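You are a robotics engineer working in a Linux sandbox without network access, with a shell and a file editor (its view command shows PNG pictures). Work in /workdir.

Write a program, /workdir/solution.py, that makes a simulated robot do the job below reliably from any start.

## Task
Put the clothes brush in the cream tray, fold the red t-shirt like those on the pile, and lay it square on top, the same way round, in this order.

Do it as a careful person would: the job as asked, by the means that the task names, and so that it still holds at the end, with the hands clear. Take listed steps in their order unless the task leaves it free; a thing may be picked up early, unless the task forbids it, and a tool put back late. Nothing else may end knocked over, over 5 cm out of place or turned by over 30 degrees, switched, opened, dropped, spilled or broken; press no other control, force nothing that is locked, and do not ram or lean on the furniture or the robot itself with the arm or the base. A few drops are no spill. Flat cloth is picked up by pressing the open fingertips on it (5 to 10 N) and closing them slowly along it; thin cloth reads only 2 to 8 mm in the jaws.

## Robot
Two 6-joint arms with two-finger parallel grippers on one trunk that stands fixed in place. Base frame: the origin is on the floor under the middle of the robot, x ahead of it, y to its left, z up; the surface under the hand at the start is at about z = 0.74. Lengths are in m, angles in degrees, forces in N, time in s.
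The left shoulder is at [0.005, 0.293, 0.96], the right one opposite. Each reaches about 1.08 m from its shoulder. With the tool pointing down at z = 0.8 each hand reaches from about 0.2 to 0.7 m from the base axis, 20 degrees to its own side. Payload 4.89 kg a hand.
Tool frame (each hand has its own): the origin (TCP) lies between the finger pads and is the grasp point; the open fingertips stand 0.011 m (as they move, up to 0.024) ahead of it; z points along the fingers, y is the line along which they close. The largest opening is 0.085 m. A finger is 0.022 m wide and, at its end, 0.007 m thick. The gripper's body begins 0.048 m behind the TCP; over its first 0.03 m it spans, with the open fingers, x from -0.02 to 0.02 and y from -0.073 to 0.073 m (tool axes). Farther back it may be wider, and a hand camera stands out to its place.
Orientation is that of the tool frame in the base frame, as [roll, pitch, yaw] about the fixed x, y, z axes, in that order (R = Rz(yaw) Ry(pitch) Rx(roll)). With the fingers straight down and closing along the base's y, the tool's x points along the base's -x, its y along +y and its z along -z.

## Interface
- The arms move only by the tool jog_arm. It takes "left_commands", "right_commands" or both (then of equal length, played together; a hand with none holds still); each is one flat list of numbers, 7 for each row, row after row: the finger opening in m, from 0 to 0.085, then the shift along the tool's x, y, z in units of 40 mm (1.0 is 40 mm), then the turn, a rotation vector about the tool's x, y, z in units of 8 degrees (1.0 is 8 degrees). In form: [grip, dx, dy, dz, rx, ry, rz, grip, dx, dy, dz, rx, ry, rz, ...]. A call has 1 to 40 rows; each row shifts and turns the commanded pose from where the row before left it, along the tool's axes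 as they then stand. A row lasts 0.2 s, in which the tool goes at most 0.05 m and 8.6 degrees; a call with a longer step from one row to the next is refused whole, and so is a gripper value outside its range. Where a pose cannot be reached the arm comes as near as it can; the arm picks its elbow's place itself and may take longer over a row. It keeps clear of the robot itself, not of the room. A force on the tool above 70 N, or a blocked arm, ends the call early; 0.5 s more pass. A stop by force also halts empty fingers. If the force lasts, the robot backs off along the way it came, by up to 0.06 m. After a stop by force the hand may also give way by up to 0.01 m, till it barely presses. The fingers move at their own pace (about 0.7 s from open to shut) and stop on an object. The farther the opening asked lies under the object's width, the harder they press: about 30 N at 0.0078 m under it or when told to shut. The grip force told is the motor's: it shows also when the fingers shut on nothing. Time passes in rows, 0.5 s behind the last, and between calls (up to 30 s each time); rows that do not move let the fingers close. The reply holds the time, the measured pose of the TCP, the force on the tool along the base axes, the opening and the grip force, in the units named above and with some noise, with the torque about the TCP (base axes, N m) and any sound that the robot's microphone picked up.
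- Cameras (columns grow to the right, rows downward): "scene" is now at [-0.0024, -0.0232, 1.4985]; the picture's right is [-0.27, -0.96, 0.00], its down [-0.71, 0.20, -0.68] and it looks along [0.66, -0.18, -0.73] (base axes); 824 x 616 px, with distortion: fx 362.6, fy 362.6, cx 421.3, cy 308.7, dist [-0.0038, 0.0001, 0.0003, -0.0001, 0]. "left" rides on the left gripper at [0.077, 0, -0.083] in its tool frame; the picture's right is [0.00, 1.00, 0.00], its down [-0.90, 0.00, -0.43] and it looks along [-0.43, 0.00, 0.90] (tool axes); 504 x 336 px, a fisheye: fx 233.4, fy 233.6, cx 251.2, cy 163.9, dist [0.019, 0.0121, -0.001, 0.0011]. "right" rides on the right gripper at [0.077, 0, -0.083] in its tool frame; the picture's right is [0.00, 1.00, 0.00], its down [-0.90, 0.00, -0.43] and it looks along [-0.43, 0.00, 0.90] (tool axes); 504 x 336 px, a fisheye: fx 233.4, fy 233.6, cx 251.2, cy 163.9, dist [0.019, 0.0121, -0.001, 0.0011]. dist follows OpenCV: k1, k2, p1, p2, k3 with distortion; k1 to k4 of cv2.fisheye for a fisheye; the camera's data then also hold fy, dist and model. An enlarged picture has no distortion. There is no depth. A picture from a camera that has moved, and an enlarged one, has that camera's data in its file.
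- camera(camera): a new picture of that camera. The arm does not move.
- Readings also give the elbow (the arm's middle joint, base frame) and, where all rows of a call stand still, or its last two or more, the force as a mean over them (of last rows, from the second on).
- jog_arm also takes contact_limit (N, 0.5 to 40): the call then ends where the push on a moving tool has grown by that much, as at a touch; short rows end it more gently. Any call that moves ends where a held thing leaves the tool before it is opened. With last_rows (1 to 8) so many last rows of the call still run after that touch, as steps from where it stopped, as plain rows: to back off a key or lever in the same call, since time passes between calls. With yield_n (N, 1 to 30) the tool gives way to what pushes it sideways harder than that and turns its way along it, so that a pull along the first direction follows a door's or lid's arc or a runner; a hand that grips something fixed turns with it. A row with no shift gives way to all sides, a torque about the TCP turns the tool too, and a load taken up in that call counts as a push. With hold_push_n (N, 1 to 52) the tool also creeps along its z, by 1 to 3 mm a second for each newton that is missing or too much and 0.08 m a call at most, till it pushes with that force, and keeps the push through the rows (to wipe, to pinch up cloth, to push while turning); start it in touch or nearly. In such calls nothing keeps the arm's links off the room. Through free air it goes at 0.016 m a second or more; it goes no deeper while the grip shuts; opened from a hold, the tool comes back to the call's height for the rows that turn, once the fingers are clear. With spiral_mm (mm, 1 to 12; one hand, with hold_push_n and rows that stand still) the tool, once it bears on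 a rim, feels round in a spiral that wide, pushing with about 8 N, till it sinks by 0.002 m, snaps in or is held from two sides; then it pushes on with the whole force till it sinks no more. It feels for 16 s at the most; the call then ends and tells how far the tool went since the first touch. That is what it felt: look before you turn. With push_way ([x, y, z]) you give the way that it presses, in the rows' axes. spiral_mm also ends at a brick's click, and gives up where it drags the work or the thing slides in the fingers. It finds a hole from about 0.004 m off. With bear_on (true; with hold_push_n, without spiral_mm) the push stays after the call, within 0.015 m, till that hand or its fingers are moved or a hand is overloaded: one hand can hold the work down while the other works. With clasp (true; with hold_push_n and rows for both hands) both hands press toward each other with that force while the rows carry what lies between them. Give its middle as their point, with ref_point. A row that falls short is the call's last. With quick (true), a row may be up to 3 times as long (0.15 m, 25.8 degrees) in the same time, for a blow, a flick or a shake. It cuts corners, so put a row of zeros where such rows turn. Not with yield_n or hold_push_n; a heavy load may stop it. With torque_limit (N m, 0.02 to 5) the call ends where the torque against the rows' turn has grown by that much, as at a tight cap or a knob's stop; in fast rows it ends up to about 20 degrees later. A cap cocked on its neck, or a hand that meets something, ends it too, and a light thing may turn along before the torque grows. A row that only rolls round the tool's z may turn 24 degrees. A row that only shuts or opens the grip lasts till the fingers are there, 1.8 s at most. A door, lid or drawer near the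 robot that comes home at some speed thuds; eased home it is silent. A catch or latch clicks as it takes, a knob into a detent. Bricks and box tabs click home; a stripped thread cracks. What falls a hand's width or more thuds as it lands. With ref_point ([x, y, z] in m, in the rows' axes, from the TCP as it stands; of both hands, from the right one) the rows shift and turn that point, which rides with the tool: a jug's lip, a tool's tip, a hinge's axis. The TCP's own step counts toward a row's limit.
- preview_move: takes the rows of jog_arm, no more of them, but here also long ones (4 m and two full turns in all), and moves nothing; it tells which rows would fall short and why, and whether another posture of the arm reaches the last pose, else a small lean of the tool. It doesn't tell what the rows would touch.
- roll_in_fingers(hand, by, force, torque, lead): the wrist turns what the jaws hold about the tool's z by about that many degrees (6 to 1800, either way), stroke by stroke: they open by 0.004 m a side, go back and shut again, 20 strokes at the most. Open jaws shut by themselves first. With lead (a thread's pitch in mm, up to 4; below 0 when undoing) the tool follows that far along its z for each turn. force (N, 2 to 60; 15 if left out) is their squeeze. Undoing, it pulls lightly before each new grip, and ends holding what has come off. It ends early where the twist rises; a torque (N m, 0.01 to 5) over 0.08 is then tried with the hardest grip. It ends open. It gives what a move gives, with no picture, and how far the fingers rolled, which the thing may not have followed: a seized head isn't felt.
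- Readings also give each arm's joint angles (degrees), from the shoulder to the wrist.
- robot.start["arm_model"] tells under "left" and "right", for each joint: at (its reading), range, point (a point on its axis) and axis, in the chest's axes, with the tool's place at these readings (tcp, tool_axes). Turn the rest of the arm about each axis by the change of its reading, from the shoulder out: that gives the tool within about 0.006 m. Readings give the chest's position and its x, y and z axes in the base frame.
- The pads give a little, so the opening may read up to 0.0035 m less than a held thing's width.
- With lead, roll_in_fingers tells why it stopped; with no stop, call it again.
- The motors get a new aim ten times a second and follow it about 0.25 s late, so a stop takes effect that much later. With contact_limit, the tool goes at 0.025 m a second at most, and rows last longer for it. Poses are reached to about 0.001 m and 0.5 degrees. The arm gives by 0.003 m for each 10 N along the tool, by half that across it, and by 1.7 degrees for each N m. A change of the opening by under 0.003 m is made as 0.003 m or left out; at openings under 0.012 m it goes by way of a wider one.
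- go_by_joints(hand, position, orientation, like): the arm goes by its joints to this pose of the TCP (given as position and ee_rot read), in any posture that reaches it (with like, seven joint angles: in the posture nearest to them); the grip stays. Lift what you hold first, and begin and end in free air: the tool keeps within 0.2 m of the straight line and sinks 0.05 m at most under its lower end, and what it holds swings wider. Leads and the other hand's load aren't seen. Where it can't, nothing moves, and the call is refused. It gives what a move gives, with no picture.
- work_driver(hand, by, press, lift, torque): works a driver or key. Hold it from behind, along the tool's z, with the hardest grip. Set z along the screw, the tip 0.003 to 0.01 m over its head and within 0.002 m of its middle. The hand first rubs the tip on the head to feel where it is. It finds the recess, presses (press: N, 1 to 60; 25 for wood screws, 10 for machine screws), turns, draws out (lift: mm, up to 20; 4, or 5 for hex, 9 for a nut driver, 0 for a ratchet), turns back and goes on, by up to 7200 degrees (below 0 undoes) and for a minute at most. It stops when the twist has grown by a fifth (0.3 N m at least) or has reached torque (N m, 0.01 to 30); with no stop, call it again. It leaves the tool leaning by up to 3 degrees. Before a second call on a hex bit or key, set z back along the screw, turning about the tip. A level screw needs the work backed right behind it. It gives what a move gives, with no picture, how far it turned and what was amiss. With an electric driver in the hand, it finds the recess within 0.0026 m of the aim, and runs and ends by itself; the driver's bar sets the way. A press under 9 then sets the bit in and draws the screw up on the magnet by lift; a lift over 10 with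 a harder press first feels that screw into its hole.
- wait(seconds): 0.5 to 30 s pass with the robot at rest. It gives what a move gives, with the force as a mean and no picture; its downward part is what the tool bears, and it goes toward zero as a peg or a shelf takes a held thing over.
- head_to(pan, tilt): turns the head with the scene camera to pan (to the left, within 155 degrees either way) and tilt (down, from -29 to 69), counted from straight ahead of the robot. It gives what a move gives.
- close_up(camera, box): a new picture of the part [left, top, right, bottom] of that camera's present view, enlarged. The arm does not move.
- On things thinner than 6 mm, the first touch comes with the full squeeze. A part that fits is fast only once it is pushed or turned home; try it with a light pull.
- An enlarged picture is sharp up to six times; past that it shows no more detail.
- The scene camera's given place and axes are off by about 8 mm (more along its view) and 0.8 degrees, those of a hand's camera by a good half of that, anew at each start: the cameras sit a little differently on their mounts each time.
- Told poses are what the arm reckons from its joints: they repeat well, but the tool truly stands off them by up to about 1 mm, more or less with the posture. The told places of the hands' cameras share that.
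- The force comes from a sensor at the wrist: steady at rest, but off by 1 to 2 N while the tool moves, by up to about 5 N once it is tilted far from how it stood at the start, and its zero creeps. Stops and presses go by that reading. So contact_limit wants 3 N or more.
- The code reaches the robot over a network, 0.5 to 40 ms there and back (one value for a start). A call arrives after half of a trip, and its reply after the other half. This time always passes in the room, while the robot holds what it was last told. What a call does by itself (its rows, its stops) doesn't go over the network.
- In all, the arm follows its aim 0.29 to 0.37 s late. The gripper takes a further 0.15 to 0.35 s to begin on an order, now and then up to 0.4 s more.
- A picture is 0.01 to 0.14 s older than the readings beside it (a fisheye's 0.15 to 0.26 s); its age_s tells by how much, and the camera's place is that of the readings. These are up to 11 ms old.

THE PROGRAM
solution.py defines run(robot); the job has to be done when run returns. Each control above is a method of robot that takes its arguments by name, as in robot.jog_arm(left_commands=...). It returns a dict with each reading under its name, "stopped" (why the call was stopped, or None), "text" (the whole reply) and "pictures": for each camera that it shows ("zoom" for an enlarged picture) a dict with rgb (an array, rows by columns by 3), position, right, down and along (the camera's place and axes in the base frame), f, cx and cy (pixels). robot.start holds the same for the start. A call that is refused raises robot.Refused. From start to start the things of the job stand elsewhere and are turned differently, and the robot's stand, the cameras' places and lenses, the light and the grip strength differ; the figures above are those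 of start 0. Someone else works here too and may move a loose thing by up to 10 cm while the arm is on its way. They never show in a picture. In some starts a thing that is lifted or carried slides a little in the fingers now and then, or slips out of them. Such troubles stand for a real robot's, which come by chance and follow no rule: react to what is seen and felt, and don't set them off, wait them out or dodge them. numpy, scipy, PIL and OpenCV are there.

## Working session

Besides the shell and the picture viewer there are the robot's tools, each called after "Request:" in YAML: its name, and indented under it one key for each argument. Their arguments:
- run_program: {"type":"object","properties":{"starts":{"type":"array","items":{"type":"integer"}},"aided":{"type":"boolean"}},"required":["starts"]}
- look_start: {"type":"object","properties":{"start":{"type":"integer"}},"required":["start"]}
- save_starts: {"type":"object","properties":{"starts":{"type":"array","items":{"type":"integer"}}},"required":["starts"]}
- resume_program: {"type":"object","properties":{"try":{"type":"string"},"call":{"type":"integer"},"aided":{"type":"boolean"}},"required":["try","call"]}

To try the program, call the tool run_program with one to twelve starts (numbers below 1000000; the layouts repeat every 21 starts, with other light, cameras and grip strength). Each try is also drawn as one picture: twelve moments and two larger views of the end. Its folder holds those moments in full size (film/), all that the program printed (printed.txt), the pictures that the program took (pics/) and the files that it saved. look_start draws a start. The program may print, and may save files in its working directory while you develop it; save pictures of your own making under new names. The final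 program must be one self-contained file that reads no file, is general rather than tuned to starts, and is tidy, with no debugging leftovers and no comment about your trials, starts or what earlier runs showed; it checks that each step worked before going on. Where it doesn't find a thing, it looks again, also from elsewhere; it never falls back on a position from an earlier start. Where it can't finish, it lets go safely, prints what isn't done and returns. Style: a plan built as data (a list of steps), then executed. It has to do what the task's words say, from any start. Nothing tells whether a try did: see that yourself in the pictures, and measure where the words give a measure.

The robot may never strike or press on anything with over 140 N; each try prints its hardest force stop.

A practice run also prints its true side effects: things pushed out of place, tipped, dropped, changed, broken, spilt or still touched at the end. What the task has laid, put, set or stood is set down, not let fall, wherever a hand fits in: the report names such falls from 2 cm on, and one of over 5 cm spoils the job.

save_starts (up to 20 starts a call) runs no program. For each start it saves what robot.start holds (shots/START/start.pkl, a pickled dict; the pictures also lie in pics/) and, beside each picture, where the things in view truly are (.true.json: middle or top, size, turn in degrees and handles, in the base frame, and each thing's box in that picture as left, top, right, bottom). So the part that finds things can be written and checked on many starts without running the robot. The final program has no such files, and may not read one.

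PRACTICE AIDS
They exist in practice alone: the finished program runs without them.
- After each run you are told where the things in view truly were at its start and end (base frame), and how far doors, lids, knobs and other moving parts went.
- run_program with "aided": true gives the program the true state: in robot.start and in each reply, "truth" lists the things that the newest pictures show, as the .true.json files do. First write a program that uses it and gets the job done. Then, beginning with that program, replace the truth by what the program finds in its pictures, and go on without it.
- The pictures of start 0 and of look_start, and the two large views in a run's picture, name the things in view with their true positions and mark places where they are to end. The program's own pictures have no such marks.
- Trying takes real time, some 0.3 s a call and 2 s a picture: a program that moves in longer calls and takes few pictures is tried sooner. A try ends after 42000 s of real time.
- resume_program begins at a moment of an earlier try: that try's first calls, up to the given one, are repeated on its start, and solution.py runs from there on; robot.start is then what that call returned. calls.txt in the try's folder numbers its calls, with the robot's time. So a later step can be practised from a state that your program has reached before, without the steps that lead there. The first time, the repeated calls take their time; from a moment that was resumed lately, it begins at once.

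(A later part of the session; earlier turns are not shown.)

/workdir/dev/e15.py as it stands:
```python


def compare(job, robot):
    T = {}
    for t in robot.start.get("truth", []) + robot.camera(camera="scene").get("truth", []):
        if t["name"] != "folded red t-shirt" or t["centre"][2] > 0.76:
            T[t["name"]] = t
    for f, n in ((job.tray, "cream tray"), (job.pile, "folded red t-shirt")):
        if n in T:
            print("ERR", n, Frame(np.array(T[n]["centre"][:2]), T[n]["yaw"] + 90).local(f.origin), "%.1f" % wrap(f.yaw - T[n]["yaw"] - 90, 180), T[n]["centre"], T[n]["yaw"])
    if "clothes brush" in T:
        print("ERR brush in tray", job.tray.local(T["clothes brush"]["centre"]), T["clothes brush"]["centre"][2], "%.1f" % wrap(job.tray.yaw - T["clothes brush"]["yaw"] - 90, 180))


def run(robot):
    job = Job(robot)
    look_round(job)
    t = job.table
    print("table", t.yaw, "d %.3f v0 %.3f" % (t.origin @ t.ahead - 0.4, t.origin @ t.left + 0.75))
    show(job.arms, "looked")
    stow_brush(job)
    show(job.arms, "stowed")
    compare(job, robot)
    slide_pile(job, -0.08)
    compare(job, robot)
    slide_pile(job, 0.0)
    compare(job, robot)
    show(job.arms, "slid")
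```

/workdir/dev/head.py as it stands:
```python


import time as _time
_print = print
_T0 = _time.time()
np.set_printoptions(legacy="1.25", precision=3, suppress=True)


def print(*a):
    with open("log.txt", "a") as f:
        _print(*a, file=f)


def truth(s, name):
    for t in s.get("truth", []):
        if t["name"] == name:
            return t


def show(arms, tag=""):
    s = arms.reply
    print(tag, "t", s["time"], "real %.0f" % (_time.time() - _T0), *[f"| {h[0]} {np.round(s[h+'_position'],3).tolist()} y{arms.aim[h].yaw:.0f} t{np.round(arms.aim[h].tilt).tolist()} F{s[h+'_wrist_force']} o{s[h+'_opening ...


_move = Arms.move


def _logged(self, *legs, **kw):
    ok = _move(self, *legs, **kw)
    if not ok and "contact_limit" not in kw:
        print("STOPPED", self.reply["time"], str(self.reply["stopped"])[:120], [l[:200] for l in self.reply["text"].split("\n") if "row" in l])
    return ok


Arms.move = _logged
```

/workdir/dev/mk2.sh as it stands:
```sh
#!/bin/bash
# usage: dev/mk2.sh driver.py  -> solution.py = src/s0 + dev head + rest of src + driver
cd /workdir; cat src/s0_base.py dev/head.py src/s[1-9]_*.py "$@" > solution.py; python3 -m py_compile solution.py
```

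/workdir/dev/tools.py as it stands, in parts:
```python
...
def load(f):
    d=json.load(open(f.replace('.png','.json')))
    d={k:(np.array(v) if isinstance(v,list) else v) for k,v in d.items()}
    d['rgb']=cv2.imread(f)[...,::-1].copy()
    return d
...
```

```bash
cd /workdir && cat src/s3_find.py src/s5_job.py
```

```text
# ---------------------------------------------------------------- finding the rigid things

def find_table(picture):
    """The table's middle and heading, from where its colour begins and ends. The view has to be on the table."""
    sight = picture.axes[:, 2]
    middle = (picture.position + sight * (TABLE_Z - picture.position[2]) / sight[2])[:2]
    patch = Patch(middle, 1.15, 0.005)
    grid = above(patch.xy, 0.0)
    seen = picture.sample(~picture.hidden & ~ndimage.binary_dilation(picture.red, iterations=3), grid) > 0.99
    colours = np.stack([cv2.GaussianBlur(picture.sample(c, grid), (0, 0), 0.8) for c in picture.channels], -1)
    change = colours - np.median(colours[seen & (norm(patch.xy - middle) < 0.3)], axis=0)
    shade = change.mean(2)
    likeness = np.exp(-(norm(change - shade[..., None]) / 0.07) ** 2 - (shade / 0.5) ** 2)
    slope = np.stack(np.gradient(likeness), -1)
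    at_edge = ndimage.binary_erosion(seen, iterations=4) & (norm(slope) > 0.02)
    places, slope = patch.xy[at_edge], slope[at_edge]
    ticks = np.arange(-1.6, 1.6, 0.005)

    def rise(way, among=slice(None)):
        votes = np.histogram((places[among] - middle) @ way, ticks, weights=slope[among] @ way)[0]
        return ndimage.gaussian_filter1d(votes, 1.2)

    yaws = np.arange(-70, 70, 0.25)
    votes = np.array([rise(unit(yaw)) for yaw in yaws]) * (abs(ticks[1:] + 0.4) < 0.32)
    best, front = np.unravel_index(np.argmax(votes), votes.shape)
    table = Frame(middle, yaws[best]).moved(ticks[front] + 0.0025 + TABLE[0] / 2, 0)
    ends = ndimage.gaussian_filter1d(rise(table.left, abs(table.local(places)[:, 0]) < TABLE[0] / 2), 2.0)
    span = round(TABLE[1] / 0.005)
    return table.moved(0, ticks[np.argmax(ends[:-span] - ends[span:])] + TABLE[1] / 2)


def best_box(picture, image, height, size, patch, yaws, table):
    """The box in which the image stands out most from a band round it: the contrast, and the box's frame."""
    plan = picture.sample(image, above(patch.xy, height)) * (table.beyond(patch.xy, TABLE) < 0.0)
    plan = cv2.GaussianBlur(plan, (0, 0), 0.03 * size[0] / patch.cell)
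    centre = (len(plan) - 1) / 2
    inner, outer = (tuple(int((s + band) / patch.cell) // 2 * 2 + 1 for s in size[1::-1]) for band in (0, 0.04))
    share = np.prod(inner) / np.prod(outer)
    best = (-np.inf, None)
    for yaw in yaws:
        turned = cv2.warpAffine(plan, cv2.getRotationMatrix2D((centre, centre), -float(yaw), 1), plan.shape)
        contrast = (cv2.blur(turned, inner) - cv2.blur(turned, outer)) / (1 - share)
        peak = np.unravel_index(np.argmax(contrast), contrast.shape)
        if contrast[peak] > best[0]:
            best = (contrast[peak], Frame(patch.corner + centre * patch.cell, yaw).moved(*(np.array(peak) - centre) * patch.cell))
    return best


def find_box(picture, image, height, size, table, near, least):
    """The frame of a box-shaped thing, sought near a place or on the whole table; None if none stands out enough."""
    patch = Patch(table.origin, 0.9, 0.006) if near is None else Patch(near, 0.16 + 0.7 * size[0], 0.004)
    rough = best_box(picture, image, height, size, patch, table.yaw + np.arange(-90, 90, 6), table)[1]
    patch = Patch(rough.origin, 0.04 + 0.7 * size[0], 0.0015)
    contrast, frame = best_box(picture, image, height, size, patch, rough.yaw + np.arange(-6, 6.1, 0.5), table)
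    print("   box", size, "contrast %.2f" % contrast, frame)  # DEV
    return frame if contrast > least else None


def find_tray(picture, table, near=None):
    r, g, b = picture.channels
    cream = r - b + (r + g + b) / 6
    bare = picture.cover([above(table.box(TABLE, -0.03), 0.0)]) & ~picture.hidden & ~picture.red
    if not bare.any():
        return None
    image = np.clip((cream - np.median(cream[bare]) - 0.02) / 0.15, 0, 1) * (r > np.median(r[bare]) - 0.25) * (r - g < 0.6) * ~picture.hidden
    return find_box(picture, image, 0.012, (TRAY[0] + 0.012, TRAY[1] + 0.01), table, near, 0.35)


def find_pile(picture, table, near=None):
    image = np.where(picture.hidden, 0.4, ndimage.binary_fill_holes(picture.red))
    return find_box(picture, image, 0.024, (PILE[0] + 0.005, PILE[1] + 0.005), table, near, 0.5)


def find_brush(picture, table, top, near=None):
    """The brush by its wooden back, which is taken to lie at the height top."""
    r, g, b = picture.channels
    image = np.clip((g - b - 0.5 * (r - g) - 0.17) / 0.25, 0, 1) * (r > np.log(50)) * ~picture.hidden
    return find_box(picture, image, top - 0.005, (BRUSH[0] + 0.004, BRUSH[1] + 0.004), table, near, 0.35)


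def find_fingertip(picture, pose):
    """The end of the nearer of two shut fingers: where it is, and where the picture shows it (None if it doesn't)."""
    x, y, z = pose.rotation.as_matrix().T
    end = pose.pos + finger_reach(0) * z + 0.007 * y * np.sign(y @ (picture.position - pose.pos))
    across, along = np.meshgrid(np.arange(-0.065, 0.065, 0.0005), np.arange(-0.065, 0.065, 0.0005))
    grid = end + across[..., None] * x + along[..., None] * z
    pattern = np.ones((57, 81), np.float32)
    pattern[:33, 18:63] = 0
    match = cv2.matchTemplate(picture.sample(np.logaddexp(picture.channels.max(0), 3.0), grid), pattern, cv2.TM_CCOEFF_NORMED)
    row, column = np.unravel_index(np.argmax(match), match.shape)
    print("   tip %.2f" % match.max(), end, across[0, column + 40].round(4), along[row + 32, 0].round(4))  # DEV
    return end, picture.pixels(grid[row + 32, column + 40]) if match.max() > 0.8 else None


# ---------------------------------------------------------------- what the steps share

class Job:
    """The robot, and what it has seen of the table and the things on it."""

    def __init__(self, robot):
        self.arms = Arms(robot)
        self.eyes = Eyes(robot, self.arms)
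        self.table = self.tray = self.pile = self.pile_home = None

    def seek(self, name, finder, near=None):
        """Look for a thing near where it was, then over the whole table, then at each part of it."""
        views = [] if near is None else [(Frame(near, self.table.yaw).box((0.55, 0.55)), near)]
        views += [(self.table.moved(-0.1, 0).box((0.6, 1.3)), None)]
        views += [(self.table.moved(0, left).box((0.8, 0.7)), None) for left in (0.4, -0.4, 0.0)]
        for corners, place in views:
            found = finder(self.eyes.clear_view(above(corners, 0.02)), self.table, place)
            if found is not None:
                return found
        raise Setback(f"the {name} is nowhere to be seen")

    def see_table(self, picture):
        table = self.table = find_table(picture)
        self.arms.walls = [(table.world([TABLE[0] / 2 - 0.01, 0]), -table.ahead), (table.world([0, -TABLE[1] / 2 - 0.03]), table.left)]

    def shirt_in(self, picture, middle, half=0.6):
        return Silhouette(picture, middle, picture.cover([block(self.pile, PILE, 0.018)]), half=half, table=self.table)

    def see_shirt(self):
        """The shirt's silhouette, wherever it lies beside the pile."""
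        def finder(picture, table, near):
            shirt = self.shirt_in(picture, table.origin, 0.85)
            return shirt if shirt.area > 0.015 else None

        return self.seek("red t-shirt", finder)

    def room_at(self, xy, shirt):
        """The distance from each place to the nearest thing or edge of the table."""
        return np.min([-shirt.depth(xy), self.pile.beyond(xy, PILE), self.tray.beyond(xy, TRAY), -self.table.beyond(xy, TABLE)], 0)

    def places(self, cell):
        ahead, left = np.meshgrid(*(np.arange(-size / 2, size / 2, cell) for size in TABLE))
        return self.table.world(np.stack([ahead.ravel(), left.ravel()], 1))


# ---------------------------------------------------------------- looking round

def showing_options(job, hand, shirt, distance):
    """Poses that show a fingertip to the scene camera against the bare table, about so far from the robot."""
    eye, xy = job.eyes.wide.position, job.places(0.04)
    backdrop = xy + 0.08 * (xy - eye[:2])
    xy = xy[(job.room_at(xy, shirt) > 0.09) & (job.room_at(backdrop, shirt) > 0.09)]
    sight = angle_of(xy - eye[:2])
    steepness = np.degrees(np.arctan2(eye[2] - TABLE_Z, norm(xy - eye[:2])))
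    pos, yaw, tilt = above(xy, 0.08), sight - SIDE[hand] * 90, -np.clip(steepness - 35, 0, 30)[:, None] * unit(sight)
    postures = arm_posture(hand, pos, yaw, tilt)[1]
    hidden = [share_hidden(eye, p[None] - 0.02 * UP, balls[None], slice(-14))[0] for p, balls in zip(pos, postures)]
    return Options(pos, yaw, tilt, 150 * abs(norm(xy) - distance) + abs(sight - SIDE[hand] * 25) + 300 * np.array(hidden))


def calibrate(job, shirt):
    """Find how the scene camera sits on its mount, by looking at the fingertips in several places."""
    arms, eyes, sightings = job.arms, job.eyes, []
    for distance in (0.5, 0.95, 0.7, 0.85):
        poses = arms.choose({h: showing_options(job, h, shirt, distance) for h in HANDS}, {h: Pose(grip=0.0) for h in HANDS})
        high = {h: pose.raised_to(0.24) for h, pose in poses.items()}
        arms.move(high, poses)
        for hand in HANDS:
            pose = arms.measured(hand)
            picture = eyes.close_up(pose.pos + 0.09 * np.vstack([np.eye(3), -np.eye(3)]) - 0.03 * UP)
            end, pixel = find_fingertip(picture, pose)
            if pixel is not None:
                sightings.append((picture.data, end, pixel))
        arms.move(high)
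        if len(sightings) >= 4:
            break

    def misfit(mount):
        seen = [(Picture(data, mount).pixels(end) - pixel) / data["f"] / 0.0015 for data, end, pixel in sightings]
        return np.concatenate([*seen, mount / [0.012, 0.012, 0.012, 0.008, 0.008, 0.012]])

    eyes.mount = least_squares(misfit, np.zeros(6), loss="soft_l1", f_scale=2.0).x
    print("mount", eyes.mount.round(4).tolist(), misfit(eyes.mount).round(1))  # DEV


def look_round(job):
    eyes = job.eyes
    job.see_table(eyes.wide)
    eyes.turn_to(job.table.at(-0.05, 0.05, 0.1))
    job.tray = job.seek("tray", find_tray)
    job.pile = job.seek("pile", find_pile)
    calibrate(job, job.see_shirt())
    job.tray = job.seek("tray", find_tray, job.tray.origin)
    job.pile = job.seek("pile", find_pile, job.pile.origin)
    job.see_table(eyes.look())


# ---------------------------------------------------------------- the brush

def brush_in(job, picture, near):
    """The brush's frame and the height of its top: on the pile, else in the tray or on the table."""
    for top in (PILE[2] + BRUSH[2], BRUSH[2]):
        brush = find_brush(picture, job.table, top, near)
        if brush is not None and (top == BRUSH[2] or job.pile.beyond(brush.origin, PILE) < 0):
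            return brush, top + 0.004 * (job.tray.beyond(brush.origin, TRAY) < 0)
    return None


def carrying_poses(arms, hand, source, target):
    """The cheapest way to hold the brush at both (frame, top): its cost, and the two poses."""
    flip, turn, lean = (a.ravel() for a in np.meshgrid([-180.0, 0, 180], [-180.0, 0, 180], np.arange(-40.0, 41, 5)))
    first = source[0].yaw + flip
    second = first + wrap(target[0].yaw - first, 180) + turn
    cost, poses = 0.5 * abs(lean) + 0.2 * abs(second - first) + 0.05 * abs(first - bearing(hand, source[0].origin)), []
    for (frame, top), yaw in ((source, first), (target, second)):
        poses.append(Pose(above(frame.origin, top - 0.002), yaw, lean[:, None] * unit(yaw)))
        cost = cost + arm_posture(hand, poses[-1].pos + 0.04 * UP, *poses[-1][1:3])[0] + arms.room_cost(arm_posture(hand, *poses[-1][:3])[1])
    k = np.argmin(cost)
    return cost[k], [Pose(p.pos, p.yaw[k], p.tilt[k]) for p in poses]


def carry_brush(job, hand, source, target, shirt):
    """Take the brush from one (frame, top) to the other. Gives up, with an empty hand, if it loses it."""
    arms, eyes = job.arms, job.eyes
    brush, top = source
    on_shirt = shirt.depth(brush.origin[None])[0] > -0.03 and job.pile.beyond(brush.origin, PILE) > 0
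    take = carrying_poses(arms, hand, source, target)[1][0]
    arms.go({hand: take.raised_to(0.24)._replace(grip=0.08)}, {hand: take.raised_to(0.24 if on_shirt else top + 0.09)})
    picture = eyes.from_hand(hand)
    seen = find_brush(picture, job.table, top, brush.origin)
    if seen is None:
        return
    if on_shirt:
        eyes_at = np.array([eyes.wide.position, picture.position])
        rays = above([brush.origin, seen.origin], top) - eyes_at
        point = eyes_at[1] + rays[1] * np.linalg.lstsq(rays.T * [1, -1], eyes_at[1] - eyes_at[0], rcond=None)[0][1]
        seen, top = Frame(point[:2], seen.yaw), float(np.clip(point[2] - TABLE_Z, top, 0.18))
    take, put = carrying_poses(arms, hand, (seen, top), target)[1]
    arms.go({hand: take.shifted(0.04 * UP)}, {hand: take, "exact": True, "step": 0.02}, {hand: Pose(grip=0.02), "exact": True})

    def holding():
        return 0.025 < arms.opening(hand) < 0.06

    def travel(goal):
        start = arms.aim[hand]
        way = [start.towards(goal, share) for share in np.linspace(0, 1, 2 + int(norm(goal.pos - start.pos) / 0.045))]
        xy = np.array([pose.pos[:2] for pose in way])
        heights = np.max([np.interp(-shirt.depth(xy), [0.07, 0.2], [0.22, 0.075]), np.interp(job.pile.beyond(xy, PILE), [0.07, 0.12], [0.1, 0.075])], 0)
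        return arms.move(*({hand: pose._replace(pos=above(p, z))} for pose, p, z in zip(way, xy, heights))) and holding()

    if holding() and travel(put):
        if target[0] is job.tray:
            job.tray = find_tray(eyes.close_up(block(job.tray, TRAY, 0.14)), job.table, job.tray.origin) or job.tray
            if norm(job.tray.origin - put.pos[:2]) > 0.012:
                turn = wrap(job.tray.yaw - put.yaw, 180)
                put = Pose(above(job.tray.origin, target[1] - 0.002), put.yaw + turn, norm(put.tilt) * unit(angle_of(put.tilt) + turn))
                travel(put)
        arms.move({hand: put.shifted(0.016 * UP), "exact": True}, step=0.025)
        arms.move({hand: put.shifted(-0.008 * UP), "exact": True}, step=0.004, contact_limit=3)
    print("brush", hand, arms.opening(hand), arms.aim[hand], arms.reply["stopped"])  # DEV
    arms.move({hand: Pose(grip=0.056), "exact": True}, {hand: arms.aim[hand].shifted(0.05 * UP), "exact": True})


def stow_brush(job):
    """Bring the brush to the tray; by way of the table if neither hand reaches both."""
    near = job.pile.origin
    for _ in range(9):
        brush, top = job.seek("brush", lambda picture, table, place: brush_in(job, picture, place), near)
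        job.tray = job.seek("tray", find_tray, job.tray.origin)
        if job.tray.beyond(brush.box(BRUSH), TRAY).max() < -0.002:
            return
        shirt = job.see_shirt()
        source, target = (brush, top), (job.tray, BRUSH[2] + 0.004)
        costs = {h: carrying_poses(job.arms, h, source, target)[0] for h in HANDS}
        if min(costs.values()) > 80:
            xy = job.places(0.02)
            reach = np.max([norm(xy - ARM_BASE[h][:2]) for h in HANDS], 0)
            spot = xy[np.argmin(np.maximum(reach, 0.8) + 0.05 * norm(xy - job.tray.origin) + 5 * np.maximum(0.1 - job.room_at(xy, shirt), 0))]
            target = (Frame(spot, angle_of(spot * [1, 0.5])), BRUSH[2])
            costs = {h: carrying_poses(job.arms, h, source, target)[0] for h in HANDS}
        carry_brush(job, min(costs, key=costs.get), source, target, shirt)
        near = target[0].origin
    raise Setback("the brush does not come to lie in the tray")


# ---------------------------------------------------------------- the pile

def slide_pile(job, offset):
    """Push the pile sideways till it stands so far to the left of where it belongs."""
    arms = job.arms
    for _ in range(4):
        pile = job.pile = job.seek("pile", find_pile, job.pile.origin)
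        job.pile_home = job.pile_home or pile
        way = pile.local(job.pile_home.world([0, offset]))[1]
        if abs(way) < 0.012:
            return
        push = np.sign(way) * pile.left
        start, end = (pile.origin + push * (d - PILE[1] / 2 - 0.014) for d in (-0.03, abs(way)))
        yaw, lean = (a.ravel() for a in np.meshgrid(pile.yaw + np.array([-90.0, 90]), np.arange(0.0, 41, 5)))
        tilt = lean[:, None] * push
        poses, cost = [touching(Pose(None, yaw, tilt), xy, 0.006, 0.075) for xy in (start, end)], {}
        for hand in HANDS:
            postures = [arm_posture(hand, *pose[:3]) for pose in poses]
            cost[hand] = abs(lean - 10) + 0.05 * abs(yaw - arms.aim[hand].yaw) + sum(s + arms.room_cost(b) for s, b in postures)
        hand = min(cost, key=lambda h: cost[h].min())
        k = np.argmin(cost[hand])
        start, end = (Pose(pose.pos[k], yaw[k], tilt[k], pose.grip) for pose in poses)
        clear = end.shifted(np.append(-0.025 * push, 0.004))
        print("push", hand, "%.3f" % way, yaw[k], lean[k], "cost %.0f" % cost[hand][k])  # DEV
        arms.move({hand: start.raised_to(0.2)}, {hand: start.shifted(0.04 * UP)}, {hand: start, "exact": True, "step": 0.02},
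                  {hand: end, "exact": True, "step": 0.02}, {hand: clear, "exact": True}, {hand: clear.raised_to(0.2)})
        job.pile = pile.moved(0, way)
    raise Setback("the pile does not slide to its place")
```

```bash
cd /workdir && dev/mk2.sh dev/e15.py && cat dev/fake2.py && python3 -c "
import json
for k,v in json.load(open('dev/layouts.json')).items(): print(k, v)" | cut -c1-220
```

```text
"""Kinematics-only stand-in for catching errors before a slow run."""
import sys, os, pickle, json, runpy, time, numpy as np
from scipy.spatial.transform import Rotation as Rot
G={}
exec(''.join(open('/workdir/dev/lib%d.py'%i).read() for i in range(5)),G)
class Refused(Exception): pass
class Fake:
    Refused=Refused
    def __init__(s,i):
        s.start=pickle.load(open(f'/workdir/shots/{i}/start.pkl','rb'))
        T={}
        for c in ['scene','left','right']:
            for t in json.load(open(f'/workdir/shots/{i}/pics/000_{c}.true.json'))['things']: T[t['name']]=t
        s.start['truth']=list(T.values()); s.st=dict(s.start); s.t=0
    def log(s,*a):
        with open('log.txt','a') as f: print(*a,file=f)
    def jog_arm(s,contact_limit=None,**kw):
        st=dict(s.st); st['stopped']=None
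        tr={h:[(np.array(st[h+'_position']),Rot.from_euler('xyz',st[h+'_ee_rot'],degrees=True))] for h in ('left','right')}
        for h in ('left','right'):
            c=kw.get(h+'_commands')
            if c is None: continue
            c=np.array(c).reshape(-1,7); assert 1<=len(c)<=40
            if contact_limit and contact_limit<5: c=c[:max(1,len(c)//3)]; st['stopped']='the force on the tool changed'
            p=np.array(st[h+'_position']); R=Rot.from_euler('xyz',st[h+'_ee_rot'],degrees=True)
            for r in c:
                k=3 if kw.get('quick') else 1
                assert np.linalg.norm(r[1:4])*0.04<=0.05*k and np.linalg.norm(r[4:])*8<=8.6*k and 0<=r[0]<=0.085, r
                p=p+R.apply(r[1:4]*0.04); R=R*Rot.from_rotvec(np.radians(r[4:]*8))
                q=G['ik'](h,p,R); tr[h].append((p,R))
                if q is None or q[1]>0.812 or q[0][2]>160 or abs(q[0][5])>172: s.log('   !! reach',h,p.round(2),q)
            st[h+'_position']=p.tolist(); st[h+'_ee_rot']=R.as_euler('xyz',degrees=True).tolist(); st[h+'_opening']=max(0.005,round(float(r[0]),3)); n=len(c)
            tipz=(p+R.apply([0,0,G['tip'](r[0])]))[2]-0.009*np.hypot(*R.apply([0,0,1.])[:2])
            st[h+'_wrist_force']=[0,0,round(max(0,(0.7435-tipz)*3300),1)]
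        gs=[]
        for k in range(1,n+1):
            B=[G['body'](h,*tr[h][min(k,len(tr[h])-1)]) for h in tr]
            if B[0] is not None and B[1] is not None: gs.append((G['gap'](*B),k))
        if gs and min(gs)[0]<0.01: s.log('   !! arms',np.round(min(gs),3),'t',s.t,[tr[h][min(min(gs)[1],len(tr[h])-1)][0].round(2) for h in tr])
        s.t+=0.6+0.2*n; st['time']=round(s.t,1); s.st=st
        return st
    def camera(s,camera): return dict(s.start)
    def close_up(s,camera,box): return dict(s.start,pictures={'zoom':s.start['pictures'][camera]})
    def head_to(s,pan,tilt): s.t+=1.1; return s.st
    def wait(s,seconds): return s.st
if __name__=='__main__':
    os.chdir('/tmp')
    for i in sys.argv[1:]:
        open('log.txt','w').close()
        print('--- start',i)
        try: runpy.run_path('/workdir/solution.py')['run'](Fake(int(i)))
        finally: print(open('log.txt').read())
0 {'a': 2.75, 'd': 0.40538243699910514, 'pile': [0.7424278364746343, -0.7118083512077559], 'pile_yaw': 6.5, 'tray': [0.581, 0.167, 0.751], 'v0': 0.36893238787208593}
1 {'a': -2.5, 'd': 0.4973389532188818, 'pile': [0.7644049963548057, -0.3993639252592954], 'pile_yaw': -0.5, 'tray': [0.69, 0.476, 0.751], 'v0': 0.7356443307550461}
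2 {'a': -6.25, 'd': 0.3410610560188384, 'pile': [0.6582891291600463, -0.3537124630948175], 'pile_yaw': -5.5, 'tray': [0.577, 0.545, 0.751], 'v0': 0.8345768911207477}
3 {'a': -2.25, 'd': 0.4090410290283472, 'pile': [0.6467649031067365, -0.5009003506466613], 'pile_yaw': -7.5, 'tray': [0.578, 0.265, 0.751], 'v0': 0.5174878681125333}
4 {'a': 5.25, 'd': 0.49193065313733086, 'pile': [0.8324049963548058, -0.5573639252592953], 'pile_yaw': -0.5, 'tray': [0.623, 0.334, 0.751], 'v0': 0.5055933373826373}
5 {'a': -1.0, 'd': 0.3599465384774452, 'pile': [0.63690469038422, -0.34451522578501914], 'pile_yaw': -10.5, 'tray': [0.552, 0.564, 0.751], 'v0': 0.8035478284215851}
6 {'a': -5.25, 'd': 0.5552859062884592, 'pile': [0.7307649031067365, -0.4019003506466613], 'pile_yaw': -7.5, 'tray': [0.748, 0.369, 0.751], 'v0': 0.6658952290352753}
7 {'a': -41.5, 'd': 0.5488941583861868, 'pile': [0.30129468889208577, -0.814939219643078], 'pile_yaw': -44.5, 'tray': [0.831, -0.143, 0.751], 'v0': 0.6735365919944506}
8 {'a': 4.75, 'd': 0.4019603862112636, 'pile': [0.7040729622220887, -0.43730912763222296], 'pile_yaw': 3.5, 'tray': [0.553, 0.391, 0.751], 'v0': 0.5738641727223758}
9 {'a': 1.0, 'd': 0.44547939243665347, 'pile': [0.762608117565135, -0.49848239623005886], 'pile_yaw': -17.5, 'tray': [0.615, 0.416, 0.751], 'v0': 0.6352034112261294}
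10 {'a': 1.0, 'd': 0.4979937932354297, 'pile': [0.835487626304387, -0.429461073976054], 'pile_yaw': -8.5, 'tray': [0.676, 0.414, 0.751], 'v0': 0.6321391190431424}
11 {'a': 7.75, 'd': 0.5407683362261245, 'pile': [0.914631459811092, -0.37661262416332814], 'pile_yaw': 23.5, 'tray': [0.643, 0.474, 0.751], 'v0': 0.6129612871953783}
12 {'a': 2.75, 'd': 0.3251842350449076, 'pile': [0.5802898090537679, -0.09807973330644976], 'pile_yaw': 19.5, 'tray': [0.47, 0.646, 0.751], 'v0': 0.8527063372642465}
13 {'a': -0.25, 'd': 0.4558981037568809, 'pile': [0.7653002694614407, -0.4697508826134732], 'pile_yaw': -15.5, 'tray': [0.651, 0.353, 0.751], 'v0': 0.5858371540387893}
14 {'a': 0.0, 'd': 0.2629826259572504, 'pile': [0.6369652519145008, -0.3999258598689901], 'pile_yaw': -13.5, 'tray': [0.454, 0.354, 0.751], 'v0': 0.5840000000000001}
15 {'a': 4.75, 'd': 0.3764868967789734, 'pile': [0.7573241515027967, -0.37966141988311874], 'pile_yaw': 5.5, 'tray': [0.512, 0.416, 0.751], 'v0': 0.6021734467928201}
16 {'a': 6.5, 'd': 0.44701573327321753, 'pile': [0.7929261436472809, -0.4591032647982223], 'pile_yaw': 2.5, 'tray': [0.592, 0.309, 0.751], 'v0': 0.46999740085346475}
17 {'a': 8.0, 'd': 0.49597800272511144, 'pile': [0.7802057465262848, -0.20149509667328322], 'pile_yaw': 4.5, 'tray': [0.608, 0.577, 0.751], 'v0': 0.7167674302801663}
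18 {'a': -5.0, 'd': 0.49038713178953597, 'pile': [0.7276472324630899, -0.45313542145838326], 'pile_yaw': 9.5, 'tray': [0.726, 0.48, 0.751], 'v0': 0.7714485243188376}
19 {'a': -3.5, 'd': 0.31320523154801716, 'pile': [0.6089939069655952, -0.45076729333691046], 'pile_yaw': -2.5, 'tray': [0.502, 0.41, 0.751], 'v0': 0.6698816341994636}
```

Request:
run_program:
  starts: [0,4,7,2,5,11]
  aided: true

```text
start 0: the program crashed; ended at 99 s after 69 calls; force stops 0; side effects: staff brush is still touched; picture: runs/019_start0/film.png
truly, at the start (base frame, m): clothes brush middle [0.693, -0.649, 0.794], turned -73.0 degrees; staff tray top [0.581, 0.167, 0.744], turned -88.0 degrees; red t-shirt middle [0.716, -0.3, 0.781], its own corners (two of the hem, then the upper outer ends) [[0.573, -0.295, 0.742], [0.711, -0.282, 0.741], [0.653, -0.398, 0.743], [0.628, -0.243, 0.741]], the middle of its top edge [0.853, -0.272, 0.749], 13% lying open; cream tray middle [0.581, 0.167, 0.751], turned -88.0 degrees; folded red t-shirt middle [0.741, -0.711, 0.769], turned -83.0 degrees
truly, at the end (base frame, m): clothes brush middle [-0.175, -1.066, 0.987], turned 160.0 degrees; staff tray top [0.582, 0.167, 0.744], turned -88.0 degrees; red t-shirt middle [0.716, -0.3, 0.781], its own corners (two of the hem, then the upper outer ends) [[0.573, -0.295, 0.742], [0.711, -0.282, 0.741], [0.653, -0.398, 0.743], [0.628, -0.243, 0.741]], the middle of its top edge [0.853, -0.272, 0.749], 13% lying open; cream tray middle [0.582, 0.167, 0.751], turned -88.0 degrees
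Traceback (most recent call last):
  File "solution.py", line 921, in run
    stow_brush(job)
    ~~~~~~~~~~^^^^^
  File "solution.py", line 855, in stow_brush
    brush, top = job.seek("brush", lambda picture, table, place: brush_in(job, picture, place), near)
                 ~~~~~~~~^^^^^^^^^^^^^^^^^^^^^^^^^^^^^^^^^^^^^^^^^^^^^^^^^^^^^^^^^^^^^^^^^^^^^^^^^^^^
  File "solution.py", line 707, in seek
    raise Setback(f"the {name} is nowhere to be seen")
<run_path>.Setback: the brush is nowhere to be seen

start 4: the program crashed; ended at 177 s after 139 calls; force stops 0; side effects: staff brush was dropped, not set down; clothes brush was let fall 33 cm into its place; picture: runs/019_start4/film.png
truly, at the start (base frame, m): clothes brush middle [0.791, -0.489, 0.794], turned -80.0 degrees; staff tray top [0.623, 0.334, 0.744], turned -85.0 degrees; red t-shirt middle [0.784, -0.099, 0.781], its own corners (two of the hem, then the upper outer ends) [[0.641, -0.106, 0.742], [0.777, -0.082, 0.741], [0.73, -0.202, 0.743], [0.691, -0.049, 0.741]], the middle of its top edge [0.919, -0.059, 0.749], 13% lying open; cream tray middle [0.623, 0.334, 0.751], turned -85.0 degrees
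truly, at the end (base frame, m): clothes brush middle [0.568, -0.317, 0.761], turned 63.0 degrees; staff tray top [0.623, 0.334, 0.744], turned -85.0 degrees; red t-shirt middle [0.784, -0.099, 0.781], its own corners (two of the hem, then the upper outer ends) [[0.641, -0.106, 0.742], [0.777, -0.082, 0.741], [0.73, -0.202, 0.743], [0.691, -0.049, 0.741]], the middle of its top edge [0.919, -0.059, 0.749], 13% lying open; folded red t-shirt middle [0.846, -0.569, 0.749], turned -94.0 degrees; folded red t-shirt middle [0.83, -0.556, 0.769], turned -91.0 degrees; cream tray middle [0.623, 0.334, 0.751], turned -85.0 degrees
Traceback (most recent call last):
  File "solution.py", line 921, in run
    stow_brush(job)
    ~~~~~~~~~~^^^^^
  File "solution.py", line 870, in stow_brush
    raise Setback("the brush does not come to lie in the tray")
<run_path>.Setback: the brush does not come to lie in the tray

start 7: the program crashed; ended at 48 s after 40 calls; force stops 2, the hardest at 170 N; side effects: none; picture: runs/019_start7/film.png
truly, at the start (base frame, m): clothes brush middle [0.319, -0.737, 0.794], turned -124.0 degrees; staff tray top [0.831, -0.143, 0.744], turned -132.0 degrees; red t-shirt middle [0.698, -0.491, 0.781], its own corners (two of the hem, then the upper outer ends) [[0.639, -0.361, 0.742], [0.712, -0.479, 0.741], [0.583, -0.48, 0.743], [0.71, -0.387, 0.741]], the middle of its top edge [0.786, -0.601, 0.749], 13% lying open; folded red t-shirt middle [0.3, -0.812, 0.769], turned -135.0 degrees; folded red t-shirt middle [0.304, -0.833, 0.749], turned -138.0 degrees; cream tray middle [0.831, -0.143, 0.751], turned -132.0 degrees
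truly, at the end (base frame, m): clothes brush middle [0.319, -0.737, 0.794], turned -124.0 degrees; staff tray top [0.831, -0.143, 0.744], turned -132.0 degrees; red t-shirt middle [0.698, -0.491, 0.781], its own corners (two of the hem, then the upper outer ends) [[0.639, -0.361, 0.742], [0.712, -0.479, 0.741], [0.583, -0.48, 0.743], [0.71, -0.387, 0.741]], the middle of its top edge [0.786, -0.601, 0.749], 13% lying open; folded red t-shirt middle [0.3, -0.812, 0.769], turned -135.0 degrees; cream tray middle [0.831, -0.143, 0.751], turned -132.0 degrees; folded red t-shirt middle [0.304, -0.833, 0.749], turned -138.0 degrees
Traceback (most recent call last):
  File "solution.py", line 921, in run
    stow_brush(job)
    ~~~~~~~~~~^^^^^
  File "solution.py", line 855, in stow_brush
    brush, top = job.seek("brush", lambda picture, table, place: brush_in(job, picture, place), near)
                 ~~~~~~~~^^^^^^^^^^^^^^^^^^^^^^^^^^^^^^^^^^^^^^^^^^^^^^^^^^^^^^^^^^^^^^^^^^^^^^^^^^^^
  File "solution.py", line 707, in seek
    raise Setback(f"the {name} is nowhere to be seen")
<run_path>.Setback: the brush is nowhere to be seen

start 2: the program ran to its end; ended at 104 s after 71 calls; force stops 0; side effects: none; picture: runs/019_start2/film.png
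truly, at the start (base frame, m): clothes brush middle [0.623, -0.282, 0.794], turned -85.0 degrees; staff tray top [0.577, 0.545, 0.744], turned -97.0 degrees; red t-shirt middle [0.687, 0.154, 0.781], its own corners (two of the hem, then the upper outer ends) [[0.569, 0.235, 0.742], [0.692, 0.172, 0.741], [0.582, 0.105, 0.743], [0.643, 0.25, 0.741]], the middle of its top edge [0.818, 0.104, 0.749], 13% lying open; folded red t-shirt middle [0.656, -0.353, 0.769], turned -96.0 degrees; folded red t-shirt middle [0.673, -0.362, 0.749], turned -99.0 degrees; cream tray middle [0.577, 0.545, 0.751], turned -97.0 degrees
truly, at the end (base frame, m): clothes brush middle [0.581, 0.549, 0.759], turned -97.0 degrees; staff tray top [0.577, 0.545, 0.744], turned -97.0 degrees; red t-shirt middle [0.687, 0.154, 0.781], its own corners (two of the hem, then the upper outer ends) [[0.569, 0.235, 0.742], [0.692, 0.172, 0.741], [0.582, 0.105, 0.743], [0.643, 0.25, 0.741]], the middle of its top edge [0.818, 0.104, 0.749], 13% lying open; folded red t-shirt middle [0.653, -0.362, 0.769], turned -93.0 degrees; folded red t-shirt middle [0.67, -0.363, 0.749], turned -96.0 degrees

start 5: the program crashed; ended at 29 s after 28 calls; force stops 0; side effects: none; picture: runs/019_start5/film.png
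truly, at the start (base frame, m): clothes brush middle [0.608, -0.27, 0.794], turned -90.0 degrees; staff tray top [0.552, 0.564, 0.744], turned -91.0 degrees; red t-shirt middle [0.681, 0.138, 0.781], its own corners (two of the hem, then the upper outer ends) [[0.538, 0.15, 0.742], [0.677, 0.156, 0.741], [0.614, 0.044, 0.743], [0.595, 0.2, 0.741]], the middle of its top edge [0.819, 0.161, 0.749], 13% lying open; cream tray middle [0.552, 0.564, 0.751], turned -91.0 degrees; folded red t-shirt middle [0.635, -0.343, 0.769], turned -101.0 degrees; folded red t-shirt middle [0.649, -0.353, 0.749], turned -104.0 degrees
truly, at the end (base frame, m): clothes brush middle [0.608, -0.27, 0.794], turned -90.0 degrees; staff tray top [0.552, 0.564, 0.744], turned -91.0 degrees; red t-shirt middle [0.681, 0.138, 0.781], its own corners (two of the hem, then the upper outer ends) [[0.538, 0.15, 0.742], [0.677, 0.156, 0.741], [0.614, 0.044, 0.743], [0.595, 0.2, 0.741]], the middle of its top edge [0.819, 0.161, 0.749], 13% lying open; folded red t-shirt middle [0.635, -0.343, 0.769], turned -101.0 degrees; folded red t-shirt middle [0.649, -0.353, 0.749], turned -104.0 degrees
Traceback (most recent call last):
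  File "solution.py", line 921, in run
    stow_brush(job)
    ~~~~~~~~~~^^^^^
  File "solution.py", line 868, in stow_brush
    carry_brush(job, min(costs, key=costs.get), source, target, shirt)
    ~~~~~~~~~~~^^^^^^^^^^^^^^^^^^^^^^^^^^^^^^^^^^^^^^^^^^^^^^^^^^^^^^^
  File "solution.py", line 826, in carry_brush
    arms.go({hand: take.shifted(0.04 * UP)}, {hand: take, "exact": True, "step": 0.02}, {hand: Pose(grip=0.02), "exact": True})
    ~~~~~~~^^^^^^^^^^^^^^^^^^^^^^^^^^^^^^^^^^^^^^^^^^^^^^^^^^^^^^^^^^^^^^^^^^^^^^^^^^^^^^^^^^^^^^^^^^^^^^^^^^^^^^^^^^^^^^^^^^^^
  File "solution.py", line 329, in go
    raise Setback(f"a move was cut short ({self.reply['stopped'] or 'out of reach'})")
<run_path>.Setback: a move was cut short (out of reach)

start 11: the program crashed; ended at 75 s after 62 calls; force stops 0; side effects: staff brush was dropped, not set down; clothes brush was let fall 33 cm into its place; picture: runs/019_start11/film.png
truly, at the start (base frame, m): clothes brush middle [0.849, -0.331, 0.794], turned -56.0 degrees; staff tray top [0.643, 0.474, 0.744], turned -84.0 degrees; red t-shirt middle [0.786, 0.006, 0.781], its own corners (two of the hem, then the upper outer ends) [[0.649, 0.046, 0.742], [0.786, 0.024, 0.741], [0.702, -0.074, 0.743], [0.714, 0.083, 0.741]], the middle of its top edge [0.926, 0.0, 0.749], 13% lying open; cream tray middle [0.643, 0.474, 0.751], turned -84.0 degrees; folded red t-shirt middle [0.912, -0.376, 0.769], turned -67.0 degrees
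truly, at the end (base frame, m): clothes brush middle [0.556, 0.163, 0.755], turned 83.0 degrees; staff tray top [0.643, 0.474, 0.744], turned -84.0 degrees; red t-shirt middle [0.786, 0.006, 0.781], its own corners (two of the hem, then the upper outer ends) [[0.649, 0.046, 0.742], [0.786, 0.024, 0.741], [0.702, -0.074, 0.743], [0.714, 0.083, 0.741]], the middle of its top edge [0.926, 0.0, 0.749], 13% lying open
Traceback (most recent call last):
  File "solution.py", line 921, in run
    stow_brush(job)
    ~~~~~~~~~~^^^^^
  File "solution.py", line 855, in stow_brush
    brush, top = job.seek("brush", lambda picture, table, place: brush_in(job, picture, place), near)
                 ~~~~~~~~^^^^^^^^^^^^^^^^^^^^^^^^^^^^^^^^^^^^^^^^^^^^^^^^^^^^^^^^^^^^^^^^^^^^^^^^^^^^
  File "solution.py", line 707, in seek
    raise Setback(f"the {name} is nowhere to be seen")
<run_path>.Setback: the brush is nowhere to be seen
```

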